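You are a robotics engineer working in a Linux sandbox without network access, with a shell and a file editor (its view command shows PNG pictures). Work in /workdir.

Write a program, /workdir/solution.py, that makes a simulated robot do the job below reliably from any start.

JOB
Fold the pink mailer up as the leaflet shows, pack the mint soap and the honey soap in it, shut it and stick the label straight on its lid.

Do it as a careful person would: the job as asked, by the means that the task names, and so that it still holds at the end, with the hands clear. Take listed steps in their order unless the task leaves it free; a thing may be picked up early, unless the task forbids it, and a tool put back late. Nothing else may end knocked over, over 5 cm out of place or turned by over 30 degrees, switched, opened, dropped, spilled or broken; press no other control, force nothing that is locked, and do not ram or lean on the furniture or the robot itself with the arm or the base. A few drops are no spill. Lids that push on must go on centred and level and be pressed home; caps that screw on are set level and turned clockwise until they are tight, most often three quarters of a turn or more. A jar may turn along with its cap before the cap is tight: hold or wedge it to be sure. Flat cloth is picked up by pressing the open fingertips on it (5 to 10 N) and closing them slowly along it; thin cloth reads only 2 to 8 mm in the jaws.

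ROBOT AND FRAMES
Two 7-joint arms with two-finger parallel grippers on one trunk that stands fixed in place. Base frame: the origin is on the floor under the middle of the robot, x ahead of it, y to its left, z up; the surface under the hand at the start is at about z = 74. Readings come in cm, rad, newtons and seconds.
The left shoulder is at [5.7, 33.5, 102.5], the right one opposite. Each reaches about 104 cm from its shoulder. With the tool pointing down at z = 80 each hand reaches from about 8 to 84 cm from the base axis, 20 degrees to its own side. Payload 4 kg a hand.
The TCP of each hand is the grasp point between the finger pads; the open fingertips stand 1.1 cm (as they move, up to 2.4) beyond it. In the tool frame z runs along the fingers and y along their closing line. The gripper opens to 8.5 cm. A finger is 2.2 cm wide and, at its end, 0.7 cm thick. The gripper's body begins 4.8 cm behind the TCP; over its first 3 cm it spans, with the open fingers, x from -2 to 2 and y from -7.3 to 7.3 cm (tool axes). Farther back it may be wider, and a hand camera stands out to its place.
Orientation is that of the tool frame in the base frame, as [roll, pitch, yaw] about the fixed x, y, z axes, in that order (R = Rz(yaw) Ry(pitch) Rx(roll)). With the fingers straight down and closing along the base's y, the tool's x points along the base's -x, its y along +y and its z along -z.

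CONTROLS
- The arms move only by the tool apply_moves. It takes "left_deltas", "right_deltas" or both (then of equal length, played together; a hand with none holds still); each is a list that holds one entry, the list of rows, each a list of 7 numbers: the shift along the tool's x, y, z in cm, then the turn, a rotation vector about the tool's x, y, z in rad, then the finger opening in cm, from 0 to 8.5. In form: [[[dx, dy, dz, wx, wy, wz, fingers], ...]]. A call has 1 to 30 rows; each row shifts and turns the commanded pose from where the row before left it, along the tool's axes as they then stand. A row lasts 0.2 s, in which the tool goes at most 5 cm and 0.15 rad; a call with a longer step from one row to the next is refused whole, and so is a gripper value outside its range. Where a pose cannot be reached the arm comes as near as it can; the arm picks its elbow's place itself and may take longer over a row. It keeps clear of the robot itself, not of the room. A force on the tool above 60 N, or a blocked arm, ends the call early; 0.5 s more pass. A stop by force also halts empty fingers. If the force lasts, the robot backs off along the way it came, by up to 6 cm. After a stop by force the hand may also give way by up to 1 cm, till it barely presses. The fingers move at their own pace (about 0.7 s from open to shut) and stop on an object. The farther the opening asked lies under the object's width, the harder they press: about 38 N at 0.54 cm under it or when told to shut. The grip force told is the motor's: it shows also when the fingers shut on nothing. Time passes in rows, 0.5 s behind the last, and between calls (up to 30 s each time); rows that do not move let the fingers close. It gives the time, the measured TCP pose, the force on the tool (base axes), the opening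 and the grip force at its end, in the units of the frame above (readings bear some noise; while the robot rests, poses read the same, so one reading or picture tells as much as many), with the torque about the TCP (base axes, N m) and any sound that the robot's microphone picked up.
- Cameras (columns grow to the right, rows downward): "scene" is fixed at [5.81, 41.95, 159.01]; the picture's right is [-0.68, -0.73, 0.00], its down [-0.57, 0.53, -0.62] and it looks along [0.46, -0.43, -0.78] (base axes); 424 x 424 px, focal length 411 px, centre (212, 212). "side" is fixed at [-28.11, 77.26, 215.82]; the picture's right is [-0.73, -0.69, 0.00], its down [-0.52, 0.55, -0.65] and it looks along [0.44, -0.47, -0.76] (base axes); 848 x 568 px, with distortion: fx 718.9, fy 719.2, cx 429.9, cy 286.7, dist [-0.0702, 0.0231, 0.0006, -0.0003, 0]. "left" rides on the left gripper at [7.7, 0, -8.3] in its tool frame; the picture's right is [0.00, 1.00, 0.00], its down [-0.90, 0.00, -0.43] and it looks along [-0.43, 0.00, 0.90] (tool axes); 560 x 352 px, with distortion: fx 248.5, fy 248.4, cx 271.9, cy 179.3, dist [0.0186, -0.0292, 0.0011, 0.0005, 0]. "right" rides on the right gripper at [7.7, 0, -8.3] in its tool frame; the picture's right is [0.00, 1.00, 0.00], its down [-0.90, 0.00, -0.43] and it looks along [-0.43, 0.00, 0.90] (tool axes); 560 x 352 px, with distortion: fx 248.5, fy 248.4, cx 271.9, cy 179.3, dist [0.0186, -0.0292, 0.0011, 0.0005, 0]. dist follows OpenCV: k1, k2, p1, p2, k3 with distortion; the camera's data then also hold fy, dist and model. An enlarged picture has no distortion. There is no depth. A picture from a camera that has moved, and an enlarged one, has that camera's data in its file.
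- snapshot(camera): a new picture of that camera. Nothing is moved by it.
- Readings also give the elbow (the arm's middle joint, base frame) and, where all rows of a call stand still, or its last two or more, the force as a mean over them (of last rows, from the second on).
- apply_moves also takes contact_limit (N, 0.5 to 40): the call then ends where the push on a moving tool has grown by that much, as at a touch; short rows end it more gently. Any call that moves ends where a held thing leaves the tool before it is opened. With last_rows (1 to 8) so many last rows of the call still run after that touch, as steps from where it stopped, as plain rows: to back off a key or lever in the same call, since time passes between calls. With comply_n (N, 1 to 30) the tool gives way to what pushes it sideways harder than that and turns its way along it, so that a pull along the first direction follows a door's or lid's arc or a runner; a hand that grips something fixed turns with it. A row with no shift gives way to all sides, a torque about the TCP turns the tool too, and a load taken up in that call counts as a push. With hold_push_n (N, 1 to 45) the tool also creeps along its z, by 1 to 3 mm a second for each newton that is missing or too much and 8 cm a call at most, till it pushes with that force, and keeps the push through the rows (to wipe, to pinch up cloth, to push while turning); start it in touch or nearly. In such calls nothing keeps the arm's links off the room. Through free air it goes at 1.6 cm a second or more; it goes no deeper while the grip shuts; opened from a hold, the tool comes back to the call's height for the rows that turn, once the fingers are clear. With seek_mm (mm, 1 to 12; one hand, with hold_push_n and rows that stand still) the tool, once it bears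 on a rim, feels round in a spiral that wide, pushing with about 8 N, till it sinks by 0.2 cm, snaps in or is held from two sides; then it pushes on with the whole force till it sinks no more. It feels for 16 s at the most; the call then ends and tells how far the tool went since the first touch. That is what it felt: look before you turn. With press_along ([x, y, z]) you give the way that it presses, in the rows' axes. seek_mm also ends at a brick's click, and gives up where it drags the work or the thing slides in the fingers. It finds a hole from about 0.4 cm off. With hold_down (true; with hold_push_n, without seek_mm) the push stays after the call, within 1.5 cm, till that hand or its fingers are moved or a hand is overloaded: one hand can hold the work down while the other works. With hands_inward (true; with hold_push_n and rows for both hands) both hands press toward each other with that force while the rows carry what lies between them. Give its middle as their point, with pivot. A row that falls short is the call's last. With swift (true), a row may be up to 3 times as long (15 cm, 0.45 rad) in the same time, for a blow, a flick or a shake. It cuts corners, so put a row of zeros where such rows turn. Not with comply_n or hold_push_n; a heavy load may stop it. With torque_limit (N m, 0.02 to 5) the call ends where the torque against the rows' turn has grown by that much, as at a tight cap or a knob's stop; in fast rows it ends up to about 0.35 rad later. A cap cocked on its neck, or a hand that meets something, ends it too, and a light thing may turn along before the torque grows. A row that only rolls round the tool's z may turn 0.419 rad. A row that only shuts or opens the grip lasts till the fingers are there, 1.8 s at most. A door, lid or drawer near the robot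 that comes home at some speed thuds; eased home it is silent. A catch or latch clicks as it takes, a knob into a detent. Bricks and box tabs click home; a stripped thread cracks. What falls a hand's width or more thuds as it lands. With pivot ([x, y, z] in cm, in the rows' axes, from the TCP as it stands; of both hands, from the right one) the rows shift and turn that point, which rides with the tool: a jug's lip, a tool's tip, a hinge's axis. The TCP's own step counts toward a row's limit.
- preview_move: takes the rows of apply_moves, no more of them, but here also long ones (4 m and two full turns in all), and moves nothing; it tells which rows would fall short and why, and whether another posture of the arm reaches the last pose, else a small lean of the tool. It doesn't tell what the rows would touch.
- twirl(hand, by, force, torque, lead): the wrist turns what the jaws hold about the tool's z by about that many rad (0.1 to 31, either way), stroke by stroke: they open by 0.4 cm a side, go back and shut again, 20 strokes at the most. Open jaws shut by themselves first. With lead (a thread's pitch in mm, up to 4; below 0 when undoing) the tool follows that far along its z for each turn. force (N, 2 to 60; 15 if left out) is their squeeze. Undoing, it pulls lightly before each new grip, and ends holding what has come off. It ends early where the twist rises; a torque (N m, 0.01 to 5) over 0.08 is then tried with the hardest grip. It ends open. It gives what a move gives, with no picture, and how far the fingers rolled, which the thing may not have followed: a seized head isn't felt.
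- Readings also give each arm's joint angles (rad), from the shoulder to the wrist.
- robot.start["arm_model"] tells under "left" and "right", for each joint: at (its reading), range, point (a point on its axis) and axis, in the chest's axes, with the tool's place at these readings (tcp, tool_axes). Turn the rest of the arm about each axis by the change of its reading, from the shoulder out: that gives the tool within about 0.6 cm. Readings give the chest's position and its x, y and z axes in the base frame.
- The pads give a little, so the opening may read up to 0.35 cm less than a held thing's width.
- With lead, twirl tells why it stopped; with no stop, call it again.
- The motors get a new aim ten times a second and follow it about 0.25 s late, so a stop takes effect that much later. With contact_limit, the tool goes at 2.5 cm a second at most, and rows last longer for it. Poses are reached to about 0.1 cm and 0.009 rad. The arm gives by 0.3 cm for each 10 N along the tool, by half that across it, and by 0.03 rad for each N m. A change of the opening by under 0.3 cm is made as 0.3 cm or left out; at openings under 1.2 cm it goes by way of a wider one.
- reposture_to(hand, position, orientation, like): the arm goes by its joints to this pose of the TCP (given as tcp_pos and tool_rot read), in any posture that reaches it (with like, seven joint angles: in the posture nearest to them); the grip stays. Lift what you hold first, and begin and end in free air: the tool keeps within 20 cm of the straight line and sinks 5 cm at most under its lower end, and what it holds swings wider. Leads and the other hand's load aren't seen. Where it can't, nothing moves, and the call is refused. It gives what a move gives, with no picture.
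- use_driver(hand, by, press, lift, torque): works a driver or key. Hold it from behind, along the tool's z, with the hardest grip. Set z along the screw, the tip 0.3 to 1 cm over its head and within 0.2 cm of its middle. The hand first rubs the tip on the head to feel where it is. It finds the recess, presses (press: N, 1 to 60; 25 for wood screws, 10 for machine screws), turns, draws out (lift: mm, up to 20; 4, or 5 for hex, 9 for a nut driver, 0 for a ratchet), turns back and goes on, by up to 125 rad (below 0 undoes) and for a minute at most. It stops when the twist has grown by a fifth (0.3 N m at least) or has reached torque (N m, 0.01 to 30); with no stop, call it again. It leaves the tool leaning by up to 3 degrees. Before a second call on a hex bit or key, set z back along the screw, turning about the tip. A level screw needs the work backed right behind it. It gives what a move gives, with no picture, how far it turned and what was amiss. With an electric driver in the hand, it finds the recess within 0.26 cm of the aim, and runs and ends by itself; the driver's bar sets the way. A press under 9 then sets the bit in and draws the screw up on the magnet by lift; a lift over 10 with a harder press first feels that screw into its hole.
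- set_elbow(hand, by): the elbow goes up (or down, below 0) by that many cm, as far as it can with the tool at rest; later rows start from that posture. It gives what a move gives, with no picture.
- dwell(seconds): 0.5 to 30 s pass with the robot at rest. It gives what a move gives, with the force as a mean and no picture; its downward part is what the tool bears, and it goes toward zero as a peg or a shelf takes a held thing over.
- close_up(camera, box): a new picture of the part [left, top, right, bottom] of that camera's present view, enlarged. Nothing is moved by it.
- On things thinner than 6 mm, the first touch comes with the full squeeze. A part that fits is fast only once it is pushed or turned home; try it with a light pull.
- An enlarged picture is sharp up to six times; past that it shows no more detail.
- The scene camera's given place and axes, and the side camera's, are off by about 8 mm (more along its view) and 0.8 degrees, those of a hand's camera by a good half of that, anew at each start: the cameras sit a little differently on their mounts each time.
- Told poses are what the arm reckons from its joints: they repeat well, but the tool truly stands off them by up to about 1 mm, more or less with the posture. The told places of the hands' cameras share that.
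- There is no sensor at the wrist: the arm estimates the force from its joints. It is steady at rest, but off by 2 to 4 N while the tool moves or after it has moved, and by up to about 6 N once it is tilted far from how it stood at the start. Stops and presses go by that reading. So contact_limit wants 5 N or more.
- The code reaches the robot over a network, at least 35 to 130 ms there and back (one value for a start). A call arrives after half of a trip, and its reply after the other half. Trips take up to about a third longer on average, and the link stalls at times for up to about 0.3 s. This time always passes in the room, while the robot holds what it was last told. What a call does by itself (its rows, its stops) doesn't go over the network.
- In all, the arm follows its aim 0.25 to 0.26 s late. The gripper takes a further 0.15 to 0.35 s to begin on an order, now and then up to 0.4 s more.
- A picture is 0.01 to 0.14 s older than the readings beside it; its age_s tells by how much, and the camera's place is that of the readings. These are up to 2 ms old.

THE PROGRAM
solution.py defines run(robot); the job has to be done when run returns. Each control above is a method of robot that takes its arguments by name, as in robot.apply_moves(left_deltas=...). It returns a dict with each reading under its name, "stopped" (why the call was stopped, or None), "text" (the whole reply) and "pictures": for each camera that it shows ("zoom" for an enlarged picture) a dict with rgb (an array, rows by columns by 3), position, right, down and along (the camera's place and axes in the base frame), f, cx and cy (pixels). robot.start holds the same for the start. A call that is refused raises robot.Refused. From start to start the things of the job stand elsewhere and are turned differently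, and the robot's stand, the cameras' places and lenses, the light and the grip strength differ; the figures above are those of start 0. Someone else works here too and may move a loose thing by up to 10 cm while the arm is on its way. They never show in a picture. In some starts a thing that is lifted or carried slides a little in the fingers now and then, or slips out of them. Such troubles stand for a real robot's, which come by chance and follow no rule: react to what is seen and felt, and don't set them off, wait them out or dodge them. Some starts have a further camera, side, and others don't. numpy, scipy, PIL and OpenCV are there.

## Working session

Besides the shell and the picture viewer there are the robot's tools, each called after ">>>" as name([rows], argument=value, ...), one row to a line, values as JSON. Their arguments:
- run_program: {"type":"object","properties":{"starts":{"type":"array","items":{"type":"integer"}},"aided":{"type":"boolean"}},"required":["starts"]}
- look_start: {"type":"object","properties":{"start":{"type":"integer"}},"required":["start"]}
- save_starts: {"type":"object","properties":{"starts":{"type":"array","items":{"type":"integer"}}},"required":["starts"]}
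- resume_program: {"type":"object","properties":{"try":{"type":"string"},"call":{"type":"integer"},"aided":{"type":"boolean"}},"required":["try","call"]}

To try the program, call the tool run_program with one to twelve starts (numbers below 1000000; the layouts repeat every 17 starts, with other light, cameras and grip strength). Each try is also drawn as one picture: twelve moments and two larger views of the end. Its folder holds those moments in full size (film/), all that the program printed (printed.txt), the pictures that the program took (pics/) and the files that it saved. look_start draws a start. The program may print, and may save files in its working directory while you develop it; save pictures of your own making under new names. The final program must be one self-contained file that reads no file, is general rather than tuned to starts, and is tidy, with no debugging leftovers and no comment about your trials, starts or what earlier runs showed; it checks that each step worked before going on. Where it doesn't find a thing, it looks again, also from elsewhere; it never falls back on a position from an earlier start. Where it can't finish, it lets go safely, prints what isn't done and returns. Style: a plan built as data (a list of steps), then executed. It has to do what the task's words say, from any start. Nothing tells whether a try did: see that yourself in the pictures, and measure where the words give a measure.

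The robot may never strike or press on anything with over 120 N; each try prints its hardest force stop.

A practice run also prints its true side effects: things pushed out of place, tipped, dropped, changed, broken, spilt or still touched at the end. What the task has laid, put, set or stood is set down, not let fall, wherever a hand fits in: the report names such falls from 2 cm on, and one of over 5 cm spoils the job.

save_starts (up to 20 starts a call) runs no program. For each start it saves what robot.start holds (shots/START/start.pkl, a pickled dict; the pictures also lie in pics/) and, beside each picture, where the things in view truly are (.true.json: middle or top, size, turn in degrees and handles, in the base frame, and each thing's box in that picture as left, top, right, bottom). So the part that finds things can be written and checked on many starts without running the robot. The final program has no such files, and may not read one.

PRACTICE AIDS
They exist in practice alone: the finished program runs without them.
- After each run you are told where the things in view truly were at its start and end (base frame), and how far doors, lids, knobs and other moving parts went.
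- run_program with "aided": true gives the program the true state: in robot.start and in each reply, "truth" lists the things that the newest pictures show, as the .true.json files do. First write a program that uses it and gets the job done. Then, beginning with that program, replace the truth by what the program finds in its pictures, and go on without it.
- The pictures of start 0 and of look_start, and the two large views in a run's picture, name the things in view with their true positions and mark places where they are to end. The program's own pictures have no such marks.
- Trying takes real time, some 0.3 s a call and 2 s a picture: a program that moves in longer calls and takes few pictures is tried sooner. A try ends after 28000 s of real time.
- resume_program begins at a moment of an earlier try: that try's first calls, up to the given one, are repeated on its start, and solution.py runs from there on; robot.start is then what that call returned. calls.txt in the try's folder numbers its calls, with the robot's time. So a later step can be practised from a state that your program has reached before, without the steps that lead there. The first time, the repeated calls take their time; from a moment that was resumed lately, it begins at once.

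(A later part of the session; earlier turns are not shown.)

```bash
cd /workdir; f() { sed 's/stops so far.*N//; s/l\[/[/; s/  */ /g; s/ r[bf]e[0-9]*//g; s/ L[0-9]//; s/ ro[0-9]*//; s/g0.20//; s/stopped in.*/STOP/; s/box.*//' | cut -c1-130; }
echo 70; sed -n '/^STEP 9/,/^STEP 10/p' runs/059_start70/log.txt | sed -n '14,36p;52,64p;72,97p' | f
echo; for r in runs/05[1289]_*; do [ -f $r/log.txt ] && awk -v r=$(basename $r) '/^STEP 9 /{s="l"} /^STEP 10 /{s="r"} /^STEP 11/{s=""} s!="" && /roll_wall|latch_wall|grip:|back_off/ {line[++n]=$0; side[n]=s} END{for(i=1;i<=n;i++) if(line[i]~/roll_wall/ && line[i+1]~/latch_wall/){out=r" "side[i]; match(line[i],/ B[0-9]+/); out=out substr(line[i],RSTART,RLENGTH); for(k=0;k<=6;k++){ l=line[i+k]; match(l," "side[i]"i[0-9]+"); a=substr(l,RSTART+3,RLENGTH-3); match(l," "side[i]"t[0-9]+"); b=substr(l,RSTART+3,RLENGTH-3); match(l,side[i]"\\[[-0-9 ]*\\]g[0-9.]+"); g=substr(l,RSTART,RLENGTH); sub(/.*g/,"",g); out=out" | "a"/"b (k==1||k==2||k==4?" g"g:"")} print out}}' $r/log.txt; done
```

```text
70
 196 t374ll_wall:1113 [-1 3 0]g0.00 r[-2 -2 -2]g0.18 B89 F89 lfe91 li1 lo2 lt1 ro21 
 197 t376ll_wall:1114 [ 1 1 -1]g0.00 r[-1 -2 3]g0.18 B89 F89 lbe90 lfe91 li6 lo50 lt7 ro7 
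 198 t377ll_wall:1115 [-1 2 -2]g4.48 r[-1 -1 5]g0.18 B88 F89 lbe90 lfe91 li4 lo87 lt4 ro7 
 199 t381ll_wall:1116 [ 1 0 -2]g1.89 r[ 1 -3 4]g0.18 B88 F89 lbe90 lfe91 li57 lo90 lt103 ro7 
 200 t382 latch_wall:1132 [ 1 -4 0]g1.59 r[ 0 -1 2]g0.18 B88 F89 lbe89 lfe89 li66 lo89 lt98 
 201 t384 grip:599 [ 0 -1 3]g1.37 r[ 0 -1 2]g0.18 B88 F89 lbe89 lfe89 li82 lo90 lt87 
 202 t386 grip:599 [-1 -1 0]g1.44 r[0 0 2]g0.18 B88 F89 lbe89 lfe89 li78 lo89 lt89 
 203 t388 latch_wall:1135 [ 0 -8 12]g1.55 r[0 5 0]g0.18 B88 F89 lbe89 lfe89 li82 lo89 lt87 
 204 t389 latch_wall:1136 [0 0 1]g2.55 r[-1 2 2]g0.18 B88 F89 lbe89 lfe89 li77 lo89 lt89 
 205 t390 back_off:605 [ 2 0 -1]g2.52 r[-2 0 2]g0.18 B88 F89 lbe89 lfe89 li44 lo51 lt56 
 206 t393 latch_wall:1140 [0 0 0]g0.22 r[-2 1 3]g0.18 F89 lbe89 lfe89 li47 lo40 lt60 
 207 t394 latch_wall:1140 [0 0 0]g0.00 r[-2 1 0]g0.18 F89 lbe89 lfe89 li48 lo39 lt61 
 208 t396 latch_wall:1140 [-1 2 13]g0.00 r[-1 2 -1]g0.18 F89 lbe90 lfe90 li55 lo34 lt69 
 209 t397 latch_wall:1140 [-4 3 22]g0.00 r[-1 2 0]g0.18 F89 lbe92 lfe92 li55 lo34 lt68 
 210 t399 latch_wall:1144 [ 1 -1 0]g3.00 r[-1 0 0]g0.18 F89 lbe91 lfe91 li44 lo39 lt56 
 211 t400 latch_wall:1132 [1 1 1]g1.66 r[ 0 -2 2]g0.18 B88 F89 lbe87 lfe90 li1 lo30 lt120 
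 212 t401 grip:599 [1 0 0]g2.85 r[-1 0 1]g0.18 F89 lbe88 lfe90 li13 lo30 lt108 
 213 t402 lift:602 [ 0 -1 0]g2.85 r[-1 -1 1]g0.18 F89 lbe88 lfe90 li13 lo39 lt90 
 214 t403 back_off:605 [ 1 -1 -1]g2.85 r[ 0 -1 1]g0.18 B88 F89 li5 
 215 t404 grip:599 [ 1 0 -1]g2.85 r[ 0 -1 0]g1.41 B88 F84 lfe90 li5 
 216 t405 lift:602 [ 1 0 -1]g2.85 r[0 0 0]g1.41 B88 F84 lfe90 li5 
 217 t406 back_off:605 [ 1 -1 -1]g2.85 r[-1 -3 -2]g1.41 F84 lfe90 li5 lt70 
 218 t408 rise_to:663 [0 0 0]g8.47 r[-1 -2 -1]g1.41 B88 F84 lfe90 
 240 t458 latch_wall:1132 [ 0 -4 0]g1.63 r[-2 0 4]g0.18 B87 F90 lbe89 lfe89 li64 lo89 lt100 
 241 t460 grip:599 [-1 -4 0]g1.37 r[-2 0 4]g0.18 B87 F90 lbe89 lfe89 li80 lo89 lt88 
 242 t462 grip:599 [ 0 -2 -1]g1.41 r[-2 -1 4]g0.18 B87 F90 lbe89 lfe89 li81 lo89 lt88 
 243 t464 latch_wall:1135 [ 1 -7 11]g1.55 r[-1 5 2]g0.18 B87 F89 lbe89 lfe89 li81 lo89 lt87 
 244 t465 latch_wall:1136 [1 1 1]g2.48 r[0 0 0]g0.18 B87 F89 lbe89 lfe89 li81 lo89 lt88 
 245 t466 back_off:605 [ 1 0 -1]g2.48 r[ 0 1 -1]g0.18 B87 F89 lbe89 lfe89 li81 lo89 lt87 
 246 t468 latch_wall:1140 [-1 -1 0]g0.00 r[ 0 1 -1]g0.18 F89 lbe89 lfe89 li80 lo89 lt88 
 247 t470 latch_wall:1140 [-1 1 11]g0.00 r[ 0 0 -2]g0.18 F89 lbe89 lfe89 li77 lo89 lt90 
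 248 t472 latch_wall:1140 [-2 2 20]g0.00 r[ 0 0 -2]g0.18 F89 lbe89 lfe89 li75 lo89 lt92 
 249 t473 latch_wall:1144 [ 0 -1 -1]g3.00 r[ 0 1 -1]g0.18 F89 lbe88 lfe89 li43 lo51 lt68 
 250 t475 latch_wall:1132 [-2 2 6]g1.41 r[-1 0 3]g0.18 F89 lbe90 lfe90 li62 lo49 lt56 
 251 t477 grip:599 [-1 0 4]g2.59 r[0 1 2]g0.18 F89 lbe84 lfe90 li51 lo45 lt67 
 252 t478 lift:602 [ 1 0 -2]g2.59 r[-1 1 2]g0.18 F89 lbe84 lfe90 li45 lo45 lt67 
 263 t502 rise_to:663 [0 1 0]g8.51 r[ 0 -2 -4]g4.00 lbe84 lfe90 li45 lo45 lt67 rt1 
 265 t508 approach:727 [-1 1 0]g8.51 r[-1 -1 1]g4.00 B87 F84 lfe90 rt1 
 glance@267 ag 0.92 d 0.05 -0.2 mailer
 268 t510 approach:730 [0 0 1]g8.51 r[-1 0 -1]g4.00 B87 F84 lfe90 rt1 
 269 t511 grip_front:1021 [-1 1 0]g8.51 r[ 0 0 -1]g4.00 B87 F84 lfe90 li45 rt1 
 270 t512 grip:599 [-1 1 0]g8.51 r[ 0 1 -2]g1.33 B87 F84 lfe90 li45 rt1 
 271 t514 grip:599 [-1 1 0]g8.51 r[ 0 1 -2]g0.18 B86 F89 lfe90 li45 rt1 
 272 t515 rise_to:663 [ 0 0 -3]g0.00 r[-1 0 -1]g0.18 B86 F89 lfe90 li45 rt1 
 274 t525ll_wall:1112 [0 1 2]g0.00 r[-1 -2 0]g0.18 B86 F89 lfe90 lt67 ro21 rt1 
 275 t526ll_wall:1113 [1 2 1]g0.00 r[-1 -2 -1]g0.18 B86 F89 lbe84 lfe90 li45 lo45 lt67 ro21 rt1 
 276 t528ll_wall:1114 [0 0 1]g0.00 r[-2 -1 3]g0.18 B86 F89 lbe84 lfe90 li45 lo45 lt67 ro8 
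 277 t529ll_wall:1115 [0 1 0]g4.48 r[-2 -1 0]g0.18 B86 F89 lbe84 lfe90 li45 lo45 lt67 ro8 
 278 t532ll_wall:1116 [ 0 -1 0]g1.89 r[-1 -1 2]g0.18 B86 F89 lbe90 lfe89 li63 lo89 lt98 ro8 
 279 t534 latch_wall:1132 [ 0 -5 0]g1.48 r[0 2 1]g0.18 B86 F89 lbe89 lfe89 li74 lo89 lt92 
 280 t536 grip:599 [-1 -1 2]g0.63 r[0 2 1]g0.18 B86 F89 lbe89 lfe89 li105 lo90 lt76 
 281 t537 grip:599 [ 0 1 -1]g1.29 r[-1 0 2]g0.18 B88 F89 lbe89 lfe89 li90 lo90 lt89 
 282 t539 latch_wall:1135 [-1 -4 3]g1.41 r[ 1 2 -1]g0.18 B88 F89 lbe89 lfe89 li88 lo90 lt92 
 283 t540 latch_wall:1136 [0 1 0]g2.48 r[0 0 1]g0.18 B88 F89 lbe89 lfe89 li87 lo90 lt92 
 284 t541 back_off:605 [ 1 0 -3]g2.48 r[ 0 -1 0]g0.18 B88 F89 lbe89 lfe89 li87 lo90 lt92 
 285 t543 latch_wall:1145 [ 0 0 -2]g0.00 r[ 1 -1 0]g0.18 B88 F89 lt92 rt1 
 286 t544 grip:599 [ 1 0 -2]g0.00 r[ 1 -2 0]g4.00 B88 F89 lt92 rt1 
 287 t545 release_front:1028 [ 1 0 -2]g0.00 r[-2 0 0]g4.00 F89 lt92 rt1 
 288 t547 rise_to:663 [ 0 -1 0]g8.47 r[-2 1 0]g4.00 B88 F89 lt92 rt1 
 290 t558 rise_to:663 [-1 -1 0]g8.47 r[ 0 0 -1]g8.51 lbe89 li87 lo90 lt92 rt1 
 look@293 (48.5 4.4 0.4) ag 0.91 err 0.09 -0.37 0.4 F89/? B89/? lfe90/? lbe90/89 lo89/90 lt90/92 li90/87/?/87
 peak 22

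051_start0 l B89 | 59/103 | 73/93 g1.47 | 107/74 g0.64 | 99/80 | 92/88 g1.41 | 91/88 | 91/88
051_start0 r | 58/103 | 75/92 g1.43 | 106/74 g0.64 | 99/80 | 92/89 g1.36 | 91/88 | 91/88
051_start1 l B88 | 60/102 | 69/96 g1.57 | 106/74 g0.64 | 98/81 | 92/89 g1.40 | 91/89 | 91/89
051_start1 r | 57/103 | 69/96 g1.51 | 106/74 g0.64 | 99/80 | 92/89 g1.37 | 91/88 | 91/88
051_start11 l B88 | 60/102 | 73/93 g1.48 | 106/74 g0.64 | 99/80 | 92/89 g1.37 | 91/88 | 91/88
051_start11 r | 60/102 | 86/84 g1.29 | 108/73 g0.64 | 100/80 | 91/89 g1.37 | 91/88 | 91/88
051_start3 l B88 | 62/101 | 73/93 g1.52 | 106/74 g0.63 | 100/79 | 93/87 g1.41 | 92/87 | 92/87
051_start3 r | 60/102 | 65/99 g1.55 | 106/74 g0.63 | 96/83 | 91/90 g1.37 | 90/89 | 90/89
052_start12 l B88 | 60/102 | 74/92 g1.48 | 106/74 g0.64 | 100/80 | 92/88 g1.36 | 92/88 | 92/88
052_start12 r | 60/102 | 72/94 g1.52 | 106/74 g0.64 | 100/79 | 92/89 g1.40 | 91/88 | 91/88
052_start37 l B89 | 60/102 | 70/95 g1.52 | 106/74 g0.64 | 100/80 | 93/87 g1.36 | 92/87 | 92/87
052_start37 r | 58/103 | 71/95 g1.52 | 106/74 g0.64 | 98/81 | 92/88 g1.41 | 91/88 | 91/88
052_start38 l B90 | 59/103 | 66/99 g1.60 | 107/74 g0.65 | 99/80 | 92/88 g1.31 | 91/88 | 91/88
052_start38 r | 62/101 | 66/98 g1.60 | 107/74 g0.65 | 99/80 | 92/88 g1.37 | 91/88 | 91/88
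052_start39 l B88 | 60/102 | 73/93 g1.51 | 106/74 g0.63 | 98/81 | 93/88 g1.36 | 92/88 | 92/88
052_start39 r | 58/103 | 72/94 g1.51 | 106/75 g0.63 | 98/81 | 92/88 g1.36 | 91/88 | 91/88
052_start40 l B88 | 58/103 | 70/95 g1.51 | 107/74 g0.65 | 98/81 | 92/88 g1.40 | 91/88 | 91/88
052_start40 r | 59/103 | 72/94 g1.49 | 106/74 g0.65 | 98/81 | 92/89 g1.40 | 91/88 | 91/88
052_start41 l B88 | 60/102 | 67/98 g1.56 | 106/75 g0.64 | 99/81 | 92/89 g1.40 | 91/88 | 91/88
052_start41 r | 59/103 | 68/97 g1.56 | 107/74 g0.64 | 99/80 | 91/89 g1.40 | 90/89 | 90/89
058_start54 l B88 | 57/103 | 66/98 g1.60 | 106/74 g0.64 | 98/81 | 92/88 g1.36 | 91/88 | 91/88
058_start54 r | 61/102 | 67/98 g1.56 | 106/75 g0.64 | 97/83 | 92/89 g1.44 | 91/88 | 91/88
058_start59 l B88 | 61/101 | 81/87 g1.40 | 108/72 g0.65 | 100/79 | 92/88 g1.35 | 91/88 | 91/88
058_start59 r | 58/103 | 70/95 g1.56 | 106/74 g0.65 | 98/81 | 91/89 g1.40 | 90/89 | 90/89
058_start64 l B88 | 60/102 | 71/94 g1.51 | 106/74 g0.65 | 98/81 | 92/89 g1.39 | 91/88 | 91/88
058_start64 r | 59/103 | 68/97 g1.56 | 107/74 g0.65 | 99/80 | 94/87 g1.39 | 93/87 | 93/87
058_start65 l B88 | 59/101 | 97/82 g1.32 | 97/82 g1.32 | 97/82 | 96/84 g0.64 | 95/84 | 91/89
058_start65 r | 60/102 | 73/93 g1.51 | 105/75 g0.64 | 97/82 | 92/89 g1.37 | 91/88 | 91/88
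058_start66 l B88 | 62/101 | 71/94 g1.56 | 107/74 g0.64 | 99/80 | 92/89 g1.40 | 91/88 | 91/88
058_start66 r | 59/103 | 66/98 g1.56 | 106/74 g0.64 | 98/81 | 91/89 g1.40 | 90/89 | 90/89
058_start67 l B88 | 59/103 | 64/100 g1.60 | 102/79 g0.63 | 97/82 | 92/89 g1.36 | 91/89 | 91/89
058_start67 r | 58/103 | 66/99 g1.60 | 106/74 g0.63 | 99/81 | 92/89 g1.36 | 91/88 | 91/88
059_start12 l B88 | 58/103 | 68/97 g1.56 | 106/74 g0.64 | 99/80 | 91/89 g1.36 | 91/88 | 91/88
059_start12 r | 60/102 | 73/93 g1.52 | 106/74 g0.64 | 99/80 | 92/89 g1.36 | 91/88 | 91/88
059_start56 l B88 | 59/103 | 70/96 g1.55 | 107/73 g0.65 | 98/81 | 92/89 g1.40 | 91/89 | 91/89
059_start56 r | 57/103 | 74/93 g1.48 | 107/74 g0.65 | 99/80 | 92/88 g1.35 | 91/88 | 91/88
059_start60 l B88 | 60/102 | 74/92 g1.44 | 108/72 g0.63 | 105/73 | 93/88 g1.35 | 92/87 | 92/87
059_start60 r | 58/103 | 78/90 g1.41 | 107/73 g0.63 | 99/80 | 92/88 g1.41 | 91/88 | 91/88
059_start70 l B88 | 57/103 | 66/98 g1.59 | 82/87 g1.37 | 78/89 | 82/87 g1.55 | 77/89 | 44/56
059_start70 l B87 | 59/103 | 64/100 g1.63 | 80/88 g1.37 | 81/88 | 81/87 g1.55 | 81/88 | 81/87
059_start70 l B86 | 63/98 | 74/92 g1.48 | 105/76 g0.63 | 90/89 | 88/92 g1.41 | 87/92 | 87/92
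059_start70 r | 61/102 | 64/100 g1.59 | 87/83 g1.26 | 96/84 | 91/89 g1.48 | 90/89 | 90/89
059_start74 l B88 | 58/102 | 66/99 g1.55 | 82/86 g1.32 | 80/88 | 86/84 g1.52 | 82/87 | 47/57
059_start74 l B88 | 43/80 | 44/79 g4.00 | 44/79 g4.00 | 45/79 | 80/88 g1.85 | 83/87 | 44/56
059_start74 l B88 | 69/93 | 70/93 g1.27 | 70/93 g0.20 | 70/92 | 88/88 g1.40 | 83/97 | 46/56
059_start74 l B87 | 78/86 | 77/86 g1.32 | 78/86 g0.20 | 78/85 | 92/84 g1.40 | 90/91 | 52/55
059_start75 l B89 | 59/103 | 71/95 g1.51 | 106/74 g0.65 | 99/80 | 91/89 g1.39 | 90/89 | 90/89
059_start75 r | 59/102 | 77/91 g1.48 | 106/74 g0.65 | 99/80 | 92/89 g1.36 | 91/88 | 91/88
```

```bash
cd /workdir && cat src/4_job.py
```

```text
# ---------------------------------------------------------------- what all steps share

SOAPS = ('mint', 'honey')
SOAP_GRIP = 4.2
SURVEYS = (((42, 24, 32, -180, 8, 15), (46, 22, 30, -90, 0, 38), (48, 22, 32, 0, -25, 12)),
           ((50, 42, 32, -180, 15, 8), (55, 18, 32, -180, -15, 10), (45, 40, 32, -45, -10, 10)))
LOOSE_HINGES = ('floor', 'front', 'back', 'lid', 'tuck', 'left wing', 'right wing')


def apart(a, b):
    return math.hypot(a['x'] - b['x'], a['y'] - b['y'])


def raised(q, height):
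    return shifted(q, UP * max(TABLE + height - q[2], 0))


class Job:
    """What is known of the scene, and the looks and moves that the steps are made of."""

    def __init__(self, robot):
        self.robot = robot
        self.hands = Hands(robot)
        self.sight = Sight()
        self.table = self.box = self.blank_place = self.box_place = None
        self.label = self.label_hand = self.slant = None
        self.soaps, self.packed, self.latched = {}, {}, set()
        self.alarms = 0

    def at(self, side, *values):
        return Frame.of(self.box).pose(side, *values)

    def along(self, x, y, z):
        return Frame.of(self.box).axes @ [x, y, z]

    def views(self, sides=BOTH):
        return [View(NAME[side], self.robot.snapshot(camera=NAME[side])['pictures'][NAME[side]]) for side in sides]

    # looking

    def lookout(self, side, thing=None, aside=24, farthest=55):
        """A pose well above the work, on the hand's own side, from which its camera sees a thing."""
        thing = thing or self.box
        aside = min(aside, 53 - side * thing['y'])
        x, y = np.clip(thing['x'] + 3, 45, farthest), thing['y'] + side * aside
        lean = 10 + 1.5 * (x - thing['x'] - 3)
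        heading = -162 + 1.5 * max(side * y - 28, 0) + 1.2 * max(10 - lean, 0)
        return pose(x, y, TABLE + 27, side * heading, lean, side * (1.1 * aside + 0.2 * (heading + 180)), 8.5)

    def rise_to(self, side, q):
        """Go up and over to a high pose, and take a fresh posture there."""
        now = self.hands.aim[side]
        if np.abs(now - q)[:6].max() > 3 or now[6] != q[6]:
            over = np.r_[q[:3], now[3:6], q[6]] if now[2] < TABLE + 22 else opened(now, q[6])
            if np.abs(over - now).max() > 0.1:
                self.hands.move(side, [raised(now, 23), over])
            self.hands.reposture(side, q)

    def measure(self, views, hinges=()):
        """Find the mailer near where it was, with the named hinges folded to any angle."""
        def refit(state):
            for hinge in hinges:
                state = self.sight.scan(views, MAILER, state, hinge, range(0, 101, 5))
            loose = {hinge: 6.0 for hinge in (*LOOSE_HINGES, *hinges) if hinge in state}
            return self.sight.fit(views, MAILER, 'pink', state, {**PLACE, **loose})

        state, agreement = refit(self.box)
        for within, turns in ((15, range(-40, 41, 10)), (60, range(0, 360, 10))):
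            if agreement < 0.7:
                guess = self.sight.search(views, MAILER, self.box, self.table.places(1.5, self.box, within), self.box['yaw'] + np.array(turns))
                state, agreement = max(refit(guess), (state, agreement), key=lambda fit: fit[1])
        if agreement < 0.45:
            raise Trouble('the mailer is not to be seen')
        self.box = dict(state, yaw=wrap(state['yaw']))

    def look(self, *hinges):
        for side in BOTH:
            self.rise_to(side, self.lookout(side))
        self.measure(self.views(), hinges)

    def confirm(self, views, name, parts, colour, state):
        """Make sure that a thing still lies where it was seen; after each alarm a little more is let pass."""
        seen, agreement = self.sight.fit(views, parts, colour, state, PLACE)
        off = max(0.4 / max(agreement, 0.01), apart(seen, state) / 0.6, abs(seen['yaw'] - state['yaw']) / (2.5 if parts is MAILER else 8))
        if off > 1 + self.alarms / 3:
            self.alarms += 1
            raise Trouble(f'the {name} has moved')
        return seen

    def glance(self):
        """A last look at the mailer just before a hand touches it."""
        self.confirm(self.views(), 'mailer', MAILER, 'pink', self.box)

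    def find_soap(self, views, soap, near=None, floor=TABLE):
        parts = soap_parts(soap)
        guess = self.sight.search(views, parts, {'z': floor}, self.table.places(1.0 if near else 1.5, near), range(0, 180, 45))
        state, agreement = self.sight.settle(views, soap_parts('pale'), 'pale', guess, range(0, 180, 30))
        return state if agreement > 0.4 and self.sight.cover(views, parts, state) > 100 else None

    def find_label(self, views, near=None):
        guess = self.sight.search(views, {**LABEL, **STAND}, {'z': TABLE + LABEL_HEIGHT}, self.table.places(1.5, near), range(0, 360, 15))
        state, agreement = self.sight.settle(views, LABEL, 'white', guess, range(-45, 46, 15))
        return state if agreement > 0.45 and self.sight.fills(views, LABEL, 'white', state) else None

    # moving

    def handier(self, poses_of):
        """The hand that has more room in the poses that it would have to take."""
        return max((RIGHT, LEFT), key=lambda side: min(8, *map(self.hands.arms[side].ease, poses_of(side))))

    def ready(self, side, q):
        """Take the attitude of a pose, high up on the hand's own side."""
        x, y, z = self.lookout(side)[:3]
        self.rise_to(side, np.r_[x, side * min(side * y, 30), z, q[3:]])

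    def approach(self, side, q, distance=8, glance=False):
        """Come to a pose from above and at last along the fingers."""
        out = offset(q, z=distance)
        self.ready(side, q)
        self.hands.move(side, [raised(out, 23), out])
        if glance:
            self.glance()
        self.hands.move(side, q, step=2.5)

    def touching(self, q, normal):
        """The pose q, moved along a normal till the fingers just touch the card whose middle runs through q."""
        normal, half = self.along(*normal), q[6] / 2 + 0.75
        finger = [(x, y, z) for x in (-1.1, 1.1) for y in (-half, half) for z in (0, -2)]
        return shifted(q, normal * (CARD / 2 - (finger @ tool_axes(q).T @ normal).min()))

    def press(self, side, q, depth):
        """Set the fingertips down at q; the arm gives, so each cm of depth presses with about 20 N."""
        self.hands.move(side, shifted(q, UP * 0.4), step=2.5)
        self.hands.move(side, shifted(q, -UP * depth), step=0.7)

    def pinch(self, side, least, most):
        self.hands.grip(side, 1.3, settle=0)
        self.hands.grip(side, 0)
        if not least < self.hands.width(side) < most:
            raise Trouble(f'the {NAME[side]} hand missed its grip')

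    def release(self, side, opening=3.0, distance=9):
        self.hands.grip(side, opening)
        self.hands.back_off(side, distance)

    def let_go(self):
        """After trouble: open what is held, except the label, and draw the hands out along the fingers."""
        for side in BOTH:
            aim = self.hands.aim[side]
            if aim[2] < TABLE + 22:
                with suppress(Trouble):
                    if side != self.label_hand and self.hands.width(side) > aim[6] + 0.1:
                        self.hands.grip(side, min(self.hands.width(side) + 1.2, 8.5))
                    self.hands.lift(side, 1.2)
                    self.hands.back_off(side, 8)


# ---------------------------------------------------------------- laying the work out

def survey(job):
    """Look the table over, from more places if something is missing, and learn how the cameras sit."""
    views = []
    for poses in SURVEYS:
        ways = {side: [Frame(0, 0, TABLE, 0).pose(side, *values, 8.5) for values in poses] for side in BOTH}
        for side in BOTH:
            job.rise_to(side, ways[side][0])
        for left, right in zip(ways[LEFT], ways[RIGHT]):
            job.hands.move(LEFT, left, right, settle=2)
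            views += job.views()
        with suppress(Trouble):
            guess = job.sight.search(views, MAILER, {'z': TABLE}, Table(views, {}).places(2.5), range(0, 360, 10))
            box, agreement = job.sight.calibrate(views, guess)
            job.box = dict(box, yaw=wrap(box['yaw'])) if agreement > 0.75 else None
            job.table = Table(views, job.sight.mounts)
            job.soaps = {soap: job.find_soap(views, soap) for soap in SOAPS}
            job.label = job.find_label(views)
            if all_found(job):
                return choose_places(job)


def all_found(job):
    return bool(job.box and job.label and job.soaps and all(job.soaps.values()))


def choose_places(job):
    """Choose where the flat blank is to lie and where the box is to stand, between table edge, leaflet and label."""
    table = job.table
    loose = corners(MAILER, job.box) + [corners(soap_parts(soap), state)[0] for soap, state in job.soaps.items()]
    table.bare |= table.top & (table.distance(table.shadow(loose)) < 2)
    y = max(Frame.of(job.label).points([3.45, 0, 0])[1] + 36, -3)
    ahead = (table.cells[..., 0] > table.near_edge + 30) & (np.abs(table.cells[..., 1] - y) < 21)
    table.far_edge = table.cells[ahead & (table.distance(table.bare) > 1)][:, 0].min(initial=95) - 1
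    job.blank_place = {'x': min(table.far_edge - 26.5, max(table.near_edge + 12.5, 42)), 'y': y, 'yaw': 0.0}
    job.box_place = {'x': max(table.near_edge + 10, 48), 'y': y, 'yaw': 0.0}


def slide_way(job):
    """The states through which the blank goes to its place: first over, then round, between the table's edges."""
    way = [job.box]
    for yaw in np.linspace(job.box['yaw'], 0, 2 + int(abs(job.box['yaw']) / 7)):
        points = np.vstack(corners(MAILER, {'x': 0, 'y': 0, 'z': 0, 'yaw': yaw}))
        low, high = points.min(0), points.max(0)
        x = max(job.blank_place['x'] + 7.4 - (low[0] + high[0]) / 2, job.table.near_edge - 2 - low[0])
        way.append(dict(job.box, x=min(x, job.table.far_edge - 1.2 - high[0]), y=job.blank_place['y'] - SIDE_EDGE - low[1], yaw=yaw))
    return way


def work_room(job):
    """How far each cell of the table lies from the ground that the mailer will sweep."""
    way = slide_way(job)
    way += [dict(way[0], x=x, y=y) for x, y in np.linspace([way[0]['x'], way[0]['y']], [way[1]['x'], way[1]['y']], 6)]
    way += [dict(job.box, **dict(job.box_place, x=x)) for x in np.linspace(job.blank_place['x'], job.box_place['x'], 4)]
    return job.table.distance(job.table.shadow([solid for state in way for solid in corners(MAILER, state)]))


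def soap_grip(job, state):
    """The handier of the two ways to take a soap by its long sides, leaning toward one of its ends."""
    grips = [pose(state['x'], state['y'], state['z'] + 0.75, heading, 16 * cos(heading), 16 * sin(heading), 7.0)
             for heading in (wrap(state['yaw'], -45), wrap(state['yaw'] + 180, -45))]
    return max(grips, key=lambda q: min(job.hands.arms[LEFT].ease(q), 6) - q[4] / 16)


def see_soap(job, soap):
    """Look for a soap where it was last seen, then from other sides."""
    for thing, aside in ((job.soaps[soap], 6), (job.box, 24), (job.soaps[soap], -10)):
        job.rise_to(LEFT, job.lookout(LEFT, thing, aside))
        state = job.find_soap(job.views([LEFT]), soap)
        if state:
            job.soaps[soap] = state
            return state
    raise Trouble(f'the {soap} soap is not to be seen')


@contextmanager
def soap_in_hand(job, soap):
    """Take a soap off the table. If there is trouble while it is held, it is brought back there."""
    hands = job.hands
    state = see_soap(job, soap)
    grip = soap_grip(job, state)
    hands.reposture(LEFT, raised(offset(grip, z=8), 23))
    hands.move(LEFT, offset(grip, z=7), settle=1)
    job.confirm(job.views([LEFT]), f'{soap} soap', soap_parts('pale'), 'pale', state)
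    hands.move(LEFT, grip, step=2.5)
    hands.grip(LEFT, 5.3, settle=0)
    hands.grip(LEFT, SOAP_GRIP, settle=3)
    check_hold(job, soap)
    try:
        yield
    except Trouble:
        if holds_soap(job):
            back = opened(shifted(grip, UP * 0.05), SOAP_GRIP)
            hands.move(LEFT, [raised(hands.aim[LEFT], 9), raised(back, 9), back], step=2.5)
        raise


def holds_soap(job):
    return job.hands.aim[LEFT][6] == SOAP_GRIP and abs(job.hands.width(LEFT) - SOAP_WIDTH) < 0.35


def check_hold(job, soap):
    if not holds_soap(job):
        raise Trouble(f'the {soap} soap is not in the hand')


def out_of_the_way(job, soap):
    return not (job.table.shadow(corners(soap_parts(soap), job.soaps[soap])) & (work_room(job) < 3)).any()


def park_soap(job, soap):
    if out_of_the_way(job, soap):
        return
    table, state = job.table, job.soaps[soap]
    others = table.shadow([corners(soap_parts(other), job.soaps[other])[0] for other in SOAPS if other != soap])
    x, y = np.moveaxis(table.cells, -1, 0)
    room = np.min([work_room(job) - 8, table.distance(1 - table.bare) - 6, table.distance(others) - 7.5,
                   min(table.far_edge - 9, 62) - x, y - job.box_place['y'] - 26], 0)
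    cost = np.hypot(x - state['x'], y - state['y']) + 50 * np.maximum(-room, 0) + 2 * np.maximum(44 - x, 0)
    goal = {'x': x.flat[cost.argmin()], 'y': y.flat[cost.argmin()], 'z': TABLE, 'yaw': 30.0}
    put = opened(shifted(soap_grip(job, goal), UP * 0.05), SOAP_GRIP)
    with soap_in_hand(job, soap):
        job.hands.move(LEFT, [shifted(job.hands.aim[LEFT], UP * 3), shifted(put, UP * 3)], step=2.5)
        job.soaps[soap] = goal
        job.hands.move(LEFT, put, step=1)
    job.release(LEFT, 6.5, 7)
    see_soap(job, soap)


def slide_stroke(job):
    """Two fingertips press on the blank and take it along, turning it by a wrist's easy turn at most."""
    way = [Frame.of(state) for state in slide_way(job) if abs(state['yaw'] - job.box['yaw']) < 63]
    middle = Frame(0, 0, 0, job.box['yaw'] + wrap(way[-1].yaw - job.box['yaw']) / 2)
    centre, across = np.array([4.0, 0, CARD]), middle.axes[1]
    ways = {}
    for side in BOTH:
        reach = min(11.0, 11.5 / max(abs(across[0]), 0.1), 10.5 / max(abs(across[1]), 0.1))
        ways[side] = [pose(*frame.points(centre + side * reach * across), -140 * side + wrap(frame.yaw - middle.yaw)) for frame in way]
        job.ready(side, ways[side][0])

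    def both(height, index, **options):
        job.hands.move(LEFT, *(shifted(ways[side][index], UP * height) for side in BOTH), **options)

    both(12, 0, settle=1)
    job.glance()
    both(1, 0)
    both(-0.6, 0, step=0.5)
    job.hands.move(LEFT, *([shifted(q, -UP * 0.6) for q in ways[side]] for side in BOTH), step=1.5)
    job.box.update(way[-1].state())
    both(10, -1)


def in_place(job):
    return apart(job.box, job.blank_place) < 1.3 and abs(job.box['yaw']) < 3


def slide_blank(job):
    for _ in range(5):
        job.look()
        if in_place(job):
            return
        slide_stroke(job)
    job.look()


# ---------------------------------------------------------------- folding the walls

def presser(job, side, x, y, heading, lean_x, lean_y):
< truncated lines 330-348 >
...art, UP * 0.5))
        job.press(LEFT, on_back, 1.7)
        hands.move(RIGHT, [shifted(start, -UP * 0.2), shifted(lead(BACK, edge, 0), -UP * 0.2)], step=0.3)
        for angles, step in (((3, 6), 0.25), ((12, 18), 0.5), ((24, 30, 36, 42), 0.7)):
            hands.move(RIGHT, [lead(BACK, edge, angle) for angle in angles], step=step)
        hands.move(RIGHT, [lead(BACK, 17.5, 40), lead(BACK, 18, 20, 15), shifted(lead(-12.5, 0, 0, 25), UP * 1.8)])
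        hands.move(RIGHT, shifted(lead(-8.6, 0, 0, 25), UP * 1.7), step=1.5)
        hands.move(LEFT, [shifted(on_back, UP * 1), offset(on_back, z=7)])
    else:
        hands.move(RIGHT, [lead(FRONT, 8, 15, 25), lead(FRONT, 4.3, 20, 25)], step=2)
    job.press(LEFT, on_floor, 0.9)
    hands.move(RIGHT, [lead(FRONT, 4.3, angle, 25 if angle < 120 else 20) for angle in range(35, 141, 15)], step=1.5)
    hands.wait(10)
    hands.move(RIGHT, [lead(FRONT, 4.3, angle, 20) for angle in (120, 100, 80, 60)] + [lead(-9, 12, 90, 20)], step=2)
    hands.move(LEFT, [shifted(on_floor, UP * 1), offset(on_floor, z=12)])
    job.box.update(floor=12.0, front=83.0, back=12.0)


def behind_back(job, side, angle, radius, y, lean):
    """The pose in which the shut fingers touch the outside of the back wall, or of the lid in line with it."""
    return job.touching(job.at(side, BACK + radius * cos(angle), y, radius * sin(angle), -90, 0, lean), [sin(angle), 0, -cos(angle)])


def raise_back(job):
    """Lift back wall and lid from under the tuck flap, and fold them well past upright, as they spring back."""
    hands, over = job.hands, partial(behind_back, job, RIGHT)

    def under(angle):
        x, z = BACK + 17.3 * cos(angle) + 1.4 * sin(angle), 17.3 * sin(angle) - 1.4 * cos(angle)
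        return offset(job.at(RIGHT, x, 8.5, z, -90, 0, 55), z=-2.9)

    on_floor, on_side = offset(job.at(LEFT, 0.5, 1, CARD, -180, -10, 0), x=1.1), presser(job, LEFT, -1.5, 14.3, -90, 0, 42)
    entry = offset(job.at(RIGHT, 21.9, 10, 2.3, -90, 0, 55), x=1.1)
    job.ready(RIGHT, entry)
    if job.box['back'] < 40:
        job.ready(LEFT, on_floor)
        hands.move(LEFT, [raised(on_floor, 14), raised(on_floor, 9)], [raised(entry, 18), raised(entry, 10)], settle=1)
        job.glance()
        job.press(LEFT, on_floor, 1.0)
        hands.move(RIGHT, [entry, shifted(entry, job.along(0, 3.6, 0))], step=2)
        hands.move(RIGHT, [under(angle) for angle in (20, 30, 40, 55, 70, 85)], step=2)
        hands.move(RIGHT, [under(angle) for angle in (70, 55, 43)], step=3)
        hands.move(LEFT, [shifted(on_floor, UP * 8), shifted(on_side, UP * 8)])
    else:
        job.approach(LEFT, shifted(on_side, UP * 2), glance=True)
        hands.move(RIGHT, [shifted(under(35), job.along(0, -8, 0)), under(35)])
    job.press(LEFT, on_side, 0.9)
    hands.move(RIGHT, [under(angle) for angle in (55, 70, 85, 100)] + [over(112, 16.5, 5, 45), over(125, 15, 3, 25), over(136, 13, 0, 10)], step=2)
    hands.move(RIGHT, [over(138, 4.8, 0, 10), over(156, 4.8, 0, 10)], step=1)
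    hands.wait(10)
    hands.move(RIGHT, [over(137, 4.8, 0, 10), over(132, 12, 0, 10), over(120, 17, 0, 10), over(100, 19, 0, 18),
                       over(82, 19, 0, 25), over(82, 23, 0, 25)], step=2)
    hands.move(LEFT, [shifted(on_side, UP * 1.3), offset(on_side, z=11)])
    job.box.update(floor=0.0, back=90.0)


def front_way(job, side):
    """The way to the grip on the front wall: from above, or from the front once the lid's flaps overhang the box."""
    if job.box.get('right wing', 0) < 45:
        grip = job.at(side, -4.95, 4, 2.7, -90, -1, 26, 4.0)
        return [offset(grip, z=4), grip]
    grip = job.at(side, -4.95, 3, 3.1, -90, -1, 10, 2.5)
    above = offset(grip, z=3.6)
    return [shifted(above, job.along(-3.5, 0, 0)), above, grip]


def grip_front(job, side):
    first, *rest = front_way(job, side)
    job.approach(side, first, 4, glance=True)
    job.hands.move(side, rest, step=1.5)
    job.pinch(side, 0.1, 0.4)


def release_front(job, side):
    way = front_way(job, side)[::-1]
    job.hands.grip(side, way[0][6])
    job.hands.move(side, way[1:] + [offset(way[-1], z=5)], step=2.5)


def box_in_place(job):
    return apart(job.box, job.box_place) < 2.5 and abs(job.box['yaw']) < 6


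def box_is_drawn(job):
    job.look('front', 'back')
    return box_in_place(job)


def draw_box(job):
    """Draw the box by its front wall to where the hands have most room round it, unless it stands there."""
    job.box.pop('floor', None)
    if not box_in_place(job):
        side = job.handier(lambda side: [front_way(job, side)[-1], raised(front_way(job, side)[0], 23)])
        grip_front(job, side)
        job.box.update(job.box_place)
        job.hands.move(side, opened(front_way(job, side)[-1], 0), step=2)
        release_front(job, side)
        job.look()


def hold_front(job, side):
    draw_box(job)
    grip_front(job, side)


def fold_ears(job, side):
    """Sweep both ears of one side in, far past square, so that they stay across the side."""
    hands = job.hands

    def push(end, angle, radius, z, *attitude):
        q = job.at(side, end * (5.05 - radius * sin(angle)), EAR + radius * cos(angle), z, *attitude)
        return job.touching(q, [end * cos(angle), side * sin(angle), 0])

    def sweep(end, keys):
        return [push(end, *values) for a, b in zip(keys, keys[1:]) for values in np.linspace(a, b, 3)[1:]]

    back = [(-20, 4.3, 1.4, -90, 0, 50), (20, 4.1, 1.4, -90, -2, 50), (50, 3.8, 1.6, -95, -16, 47),
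            (90, 3.5, 1.6, -125, -26, 32), (125, 3.5, 1.3, -165, -27, 12), (160, 3.5, 1.2, -180, -27, 8)]
    front = [(angle, 3.4, 2.4, -180, lean, 10) for angle, lean in ((-25, -8), (10, -8), (50, -8), (90, -8), (125, -6), (160, -4))]
    hold_front(job, -side)
    job.approach(side, push(1, *back[0]))
    hands.move(side, sweep(1, back[:4]), step=1.0)
    hands.move(side, sweep(1, back[3:]), step=1.5)
    hands.wait(3)
    hands.move(side, [push(1, 130, 3.5, 1.3, -180, -27, 8), push(1, 100, 3.5, 2.0, -180, -27, 8),
                      shifted(push(1, 95, 3.5, 2.4, -180, -25, 8), job.along(-2, 0, 5))], step=2)
    hands.move(side, [shifted(push(-1, *front[0]), UP * 5), push(-1, *front[0])])
    hands.move(side, sweep(-1, front), step=1.5)
    hands.wait(3)
    hands.move(side, [push(-1, 130, *front[0][1:]), shifted(push(-1, 110, *front[0][1:]), UP * 8)], step=2)
    release_front(job, -side)
    job.box.update({f'{NAME[side]} {end} ear': 90.0 for end in ('front', 'back')})


def straighten_back(job, side):
    """Nudge the back wall upright: leaning back, its ear would stand in the side wall's way."""
    def over(angle, radius=18.5):
        return behind_back(job, side, angle, radius, 3, 32)

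    job.ready(side, over(68))
    job.hands.move(side, [raised(over(68), 24), over(68)])
    job.hands.move(side, [over(78), over(94)], step=2)
    job.hands.move(side, [over(80), over(72, 19), over(72, 24)], step=2)


def roll_wall(job, side):
    """Tip the box to get under the side's panels, raise them and roll the inner wall over the ears."""
    hands = job.hands

    def inner(y, z, lean=45, opening=0.0, lean_x=-22):
        return offset(job.at(side, -0.4, y, z, 0, lean_x, lean, opening), y=side * opening / 2)

    def arc(angle, opening):
        return inner(OUTER + 8 * cos(angle) + 0.8 * sin(angle), 8 * sin(angle) - 0.8 * cos(angle), 45, opening, -22 * (angle - 40) / 50)

    def tipped(angle):
        return swung(hold, Frame.of(job.box).points([0, -side * OUTER, 0]), job.along(side * angle, 0, 0))

    hold, entry = hands.aim[-side], inner(22.5, 8.5, lean_x=0)
    job.ready(side, entry)
    hands.move(side, [shifted(entry, UP * 8), entry], [tipped(11), tipped(22)], most_turn=4)
    hands.move(side, [inner(20, 7, lean_x=0), inner(16.8, 7, lean_x=0)], step=2)
    hands.move(side, [inner(16, 6.5, lean_x=0), arc(52, 0)], [tipped(11), hold], step=1.5, most_turn=4)
    hands.move(side, [arc(65, 1.3), arc(78, 3), arc(90, 4.5)], step=1.5)
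    hands.move(side, [inner(8.3, 9.3, 45, 6), inner(6.7, 9.0, 45, 6), inner(5.3, 7.3, 45, 6), inner(4.9, 4.6, 27, 4.9),
                      inner(6.0, 2.8, 8, 3.3), inner(7.5, 2.6, 0, 1.8)], step=1)
    job.box.update({f'{NAME[side]} {panel}': 90.0 for panel in ('outer', 'top', 'inner')})


def latch_wall(job, side):
    """Squeeze the double wall, stroke the inner wall down into its slot and press on the top till the tab clicks."""
    hands = job.hands

    def astride(y, z, opening):
        return job.at(side, -0.4, y, z, 0, -22, 0, opening)

    top = offset(job.at(side, -1.2, 8.85, 5.8, 0, -22, 0), x=-1.1)
    for _ in range(3):
        if hands.aim[side][2] > top[2] + 5:
            job.approach(side, opened(shifted(top, UP * 2), 3))
        hands.move(side, astride(8.85, 2.6, 1.3), settle=2)
        hands.grip(side, 0)
        hands.grip(side, 1.3)
        hands.move(side, [astride(9.7, 2.6, 1.3), astride(9.7, 1.0, 1.3)], step=0.4)
        hands.move(side, astride(8.85, 1.0, 2.5))
        hands.back_off(side, 7.2)
        for depth in (-1.2, 0.5, 1.0):
            if 'click' not in hands.heard:
                hands.move(side, shifted(top, -UP * depth), step=0.4, settle=2)
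        if 'click' in hands.heard:
            job.latched.add(side)
            break
        hands.move(side, [shifted(top, UP * 2), opened(shifted(top, UP * 2), 3)], settle=2)
    hands.move(side, [shifted(top, UP * 2), shifted(top, job.along(-3, 0, 10))])


def build_wall(job, side):
    hold_front(job, -side)
    if job.box['back'] < 87.5:
        straighten_back(job, side)
    job.hands.heard = ''
    if job.box.get(NAME[side] + ' outer', 0) < 70:
        roll_wall(job, side)
    latch_wall(job, side)
    release_front(job, -side)


# ---------------------------------------------------------------- packing and shutting

def soap_place(job):
    """Where the next soap is set in the box, as Y and height: beside the one in there, or on it if it leaves no room."""
    if not job.packed:
        return 2.2, CARD
    other, = job.packed.values()
    return (-2.0 * np.sign(other), CARD) if abs(other) > 3.6 else (np.clip(other, -2, 2), CARD + SOAP_HEIGHT)


def pack_soap(job, soap):
    """Set a soap down in the box; the first one is then pushed aside to make room for the next."""
    hands = job.hands

    def pusher(y, lean):
        return offset(job.at(LEFT, 0.2, y, 1.0, -180, -16, -lean, 5.5), y=-2.75)

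    draw_box(job)
    y, z = soap_place(job)
    put = job.at(LEFT, 0.2, y, z + 0.85, -180, -16, 0, SOAP_GRIP)
    high = job.at(LEFT, -1, y, 8, -180, -16, 0, SOAP_GRIP)
    with soap_in_hand(job, soap):
        way = [shifted(hands.aim[LEFT], UP * 3), shifted(high, job.along(-2, 22, -4)), shifted(high, job.along(-2, 14, 0)), high]
        hands.move(LEFT, way, step=3, settle=1)
        check_hold(job, soap)
        job.glance()
        hands.move(LEFT, [shifted(put, UP * 2), put], step=1.5)
    hands.grip(LEFT, 5.5)
    if not job.packed:
        y = 4.3
        hands.move(LEFT, [pusher(-0.55, 8), pusher(-0.1, 16), pusher(y - 2.4, 16), pusher(y - 2.75, 16)], step=0.7)
    job.packed[soap] = y
    hands.back_off(LEFT, 9)


def soap_is_packed(job, soap):
    """Whether some square cm of the soap's colour show between the walls."""
    job.look()
    x, y = np.meshgrid(np.arange(-4, 4.1, 0.25), np.arange(-8, 8.1, 0.25))
    points = Frame.of(job.box).points(np.dstack([x, y, np.full(x.shape, CARD + SOAP_HEIGHT)]))
    area = sum(sample(view.maps[soap][0], view.project(points, job.sight.mounts)) for view in job.views()) * 0.25 ** 2
    if area.sum() > 6:
        job.packed.setdefault(soap, np.average(y, weights=area))
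    else:
        job.packed.pop(soap, None)
    return soap in job.packed


def fold_wing(job, side):
    """Push a wing of the upright lid round, take it and the lid between the fingers and squeeze the crease."""
    def finger(x, y, opening=3.6):
        return job.at(side, x + 1.8, y, 9.6, -90, 0, 70, opening)

    job.approach(side, finger(7.2, 11.3), 5)
    way = [(5.7, 11.3), (4.3, 11.3), (3.2, 10.8), (2.2, 9.8), (1.8, 8.6), (1.8, 7), (1.9, 5.7), (2.92, 5.7)]
    job.hands.move(side, [finger(x, y) for x, y in way], step=1.2)
    job.hands.grip(side, 0.9, settle=0)
    job.hands.grip(side, 3.6, settle=0)
    job.hands.move(side, [finger(1.8, 5.7), finger(1.8, 8.6), finger(1.8, 15)], step=2)
    job.box[NAME[side] + ' wing'] = 86.0


def hold_lid(job):
    draw_box(job)
    job.approach(LEFT, job.at(LEFT, BACK, 6.5, 11, -90, 0, 70, 4.5), 9, glance=True)
    job.pinch(LEFT, 0.1, 0.4)


def fold_right_wing(job):
    hold_lid(job)
    fold_wing(job, RIGHT)
    job.release(LEFT, 4, 10)


def bend_tuck(job):
    def over(angle, radius=3.9):
        q = job.at(RIGHT, BACK - radius * sin(angle), 2, TUCK - BACK + radius * cos(angle), -90, 0, 20)
        return job.touching(q, [cos(angle), 0, sin(angle)])

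    hold_lid(job)
    job.ready(RIGHT, over(-20))
    job.hands.move(RIGHT, [raised(over(-20), 25), over(-20), over(0)])
    job.hands.move(RIGHT, [over(angle) for angle in np.linspace(15, 114, 8)], step=1.5)
    job.hands.move(RIGHT, [over(angle) for angle in (95, 75, 55, 35)] + [over(35, 9)], step=2)
    job.release(LEFT, 4, 10)
    job.box['tuck'] = 55.0


def fold_left_wing(job):
    hold_front(job, RIGHT)
    fold_wing(job, LEFT)
    release_front(job, RIGHT)


def shut_lid(job):
    """The open fingers, astride the tuck's crease, bend the tuck past square and lead it in behind the front wall."""
    hands, depth, gap = job.hands, TUCK - LID, 3.4

    def astride(side, angle, tuck=113):
        lean = 0.38 * angle
        down = gap * cos(angle - lean) / sin(tuck) - 0.12
        x = BACK - depth * sin(angle) - down * sin(angle + tuck) + CARD / 2 * cos(angle + tuck) + gap / 2 * cos(lean)
        z = LID - BACK + depth * cos(angle) + down * cos(angle + tuck) + CARD / 2 * sin(angle + tuck) + gap / 2 * sin(lean)
        return job.at(side, x, 0, z, -90, -lean, 0, gap)

    def on_top(angle):
        return job.at(side, BACK - 6.3 * sin(angle) - 2.4, 0, LID - BACK + 6.3 * cos(angle) + CARD / 2, -90, 0, 0, 4.8)

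    wide_open = job.box.get('lid', 0) < 60
    if wide_open:
        draw_box(job)
    side = job.handier(lambda side: [raised(astride(side, 0), 25), astride(side, 68)])
    if wide_open:
        first = astride(side, 0, 110)
        job.ready(side, first)
        hands.move(side, shifted(first, job.along(0.6, 0, 8)), settle=1)
        job.glance()
        hands.move(side, [shifted(first, job.along(0.6, 0, 4)), first], step=1.2)
        hands.move(side, [astride(side, angle) for angle in (8, 16, 24, 32, 40, 48, 54, 60, 64, 68)], step=0.8)
    else:
        job.approach(side, on_top(55), glance=True)
    hands.move(side, on_top(68), step=0.8, most_turn=4, settle=2)
    hands.move(side, [on_top(80), on_top(88), on_top(91)], step=0.5)
    hands.move(side, shifted(on_top(90), -UP * 0.6), step=0.4)
    hands.lift(side, 8, step=2)
    job.box.update(lid=90.0, tuck=88.0)
```

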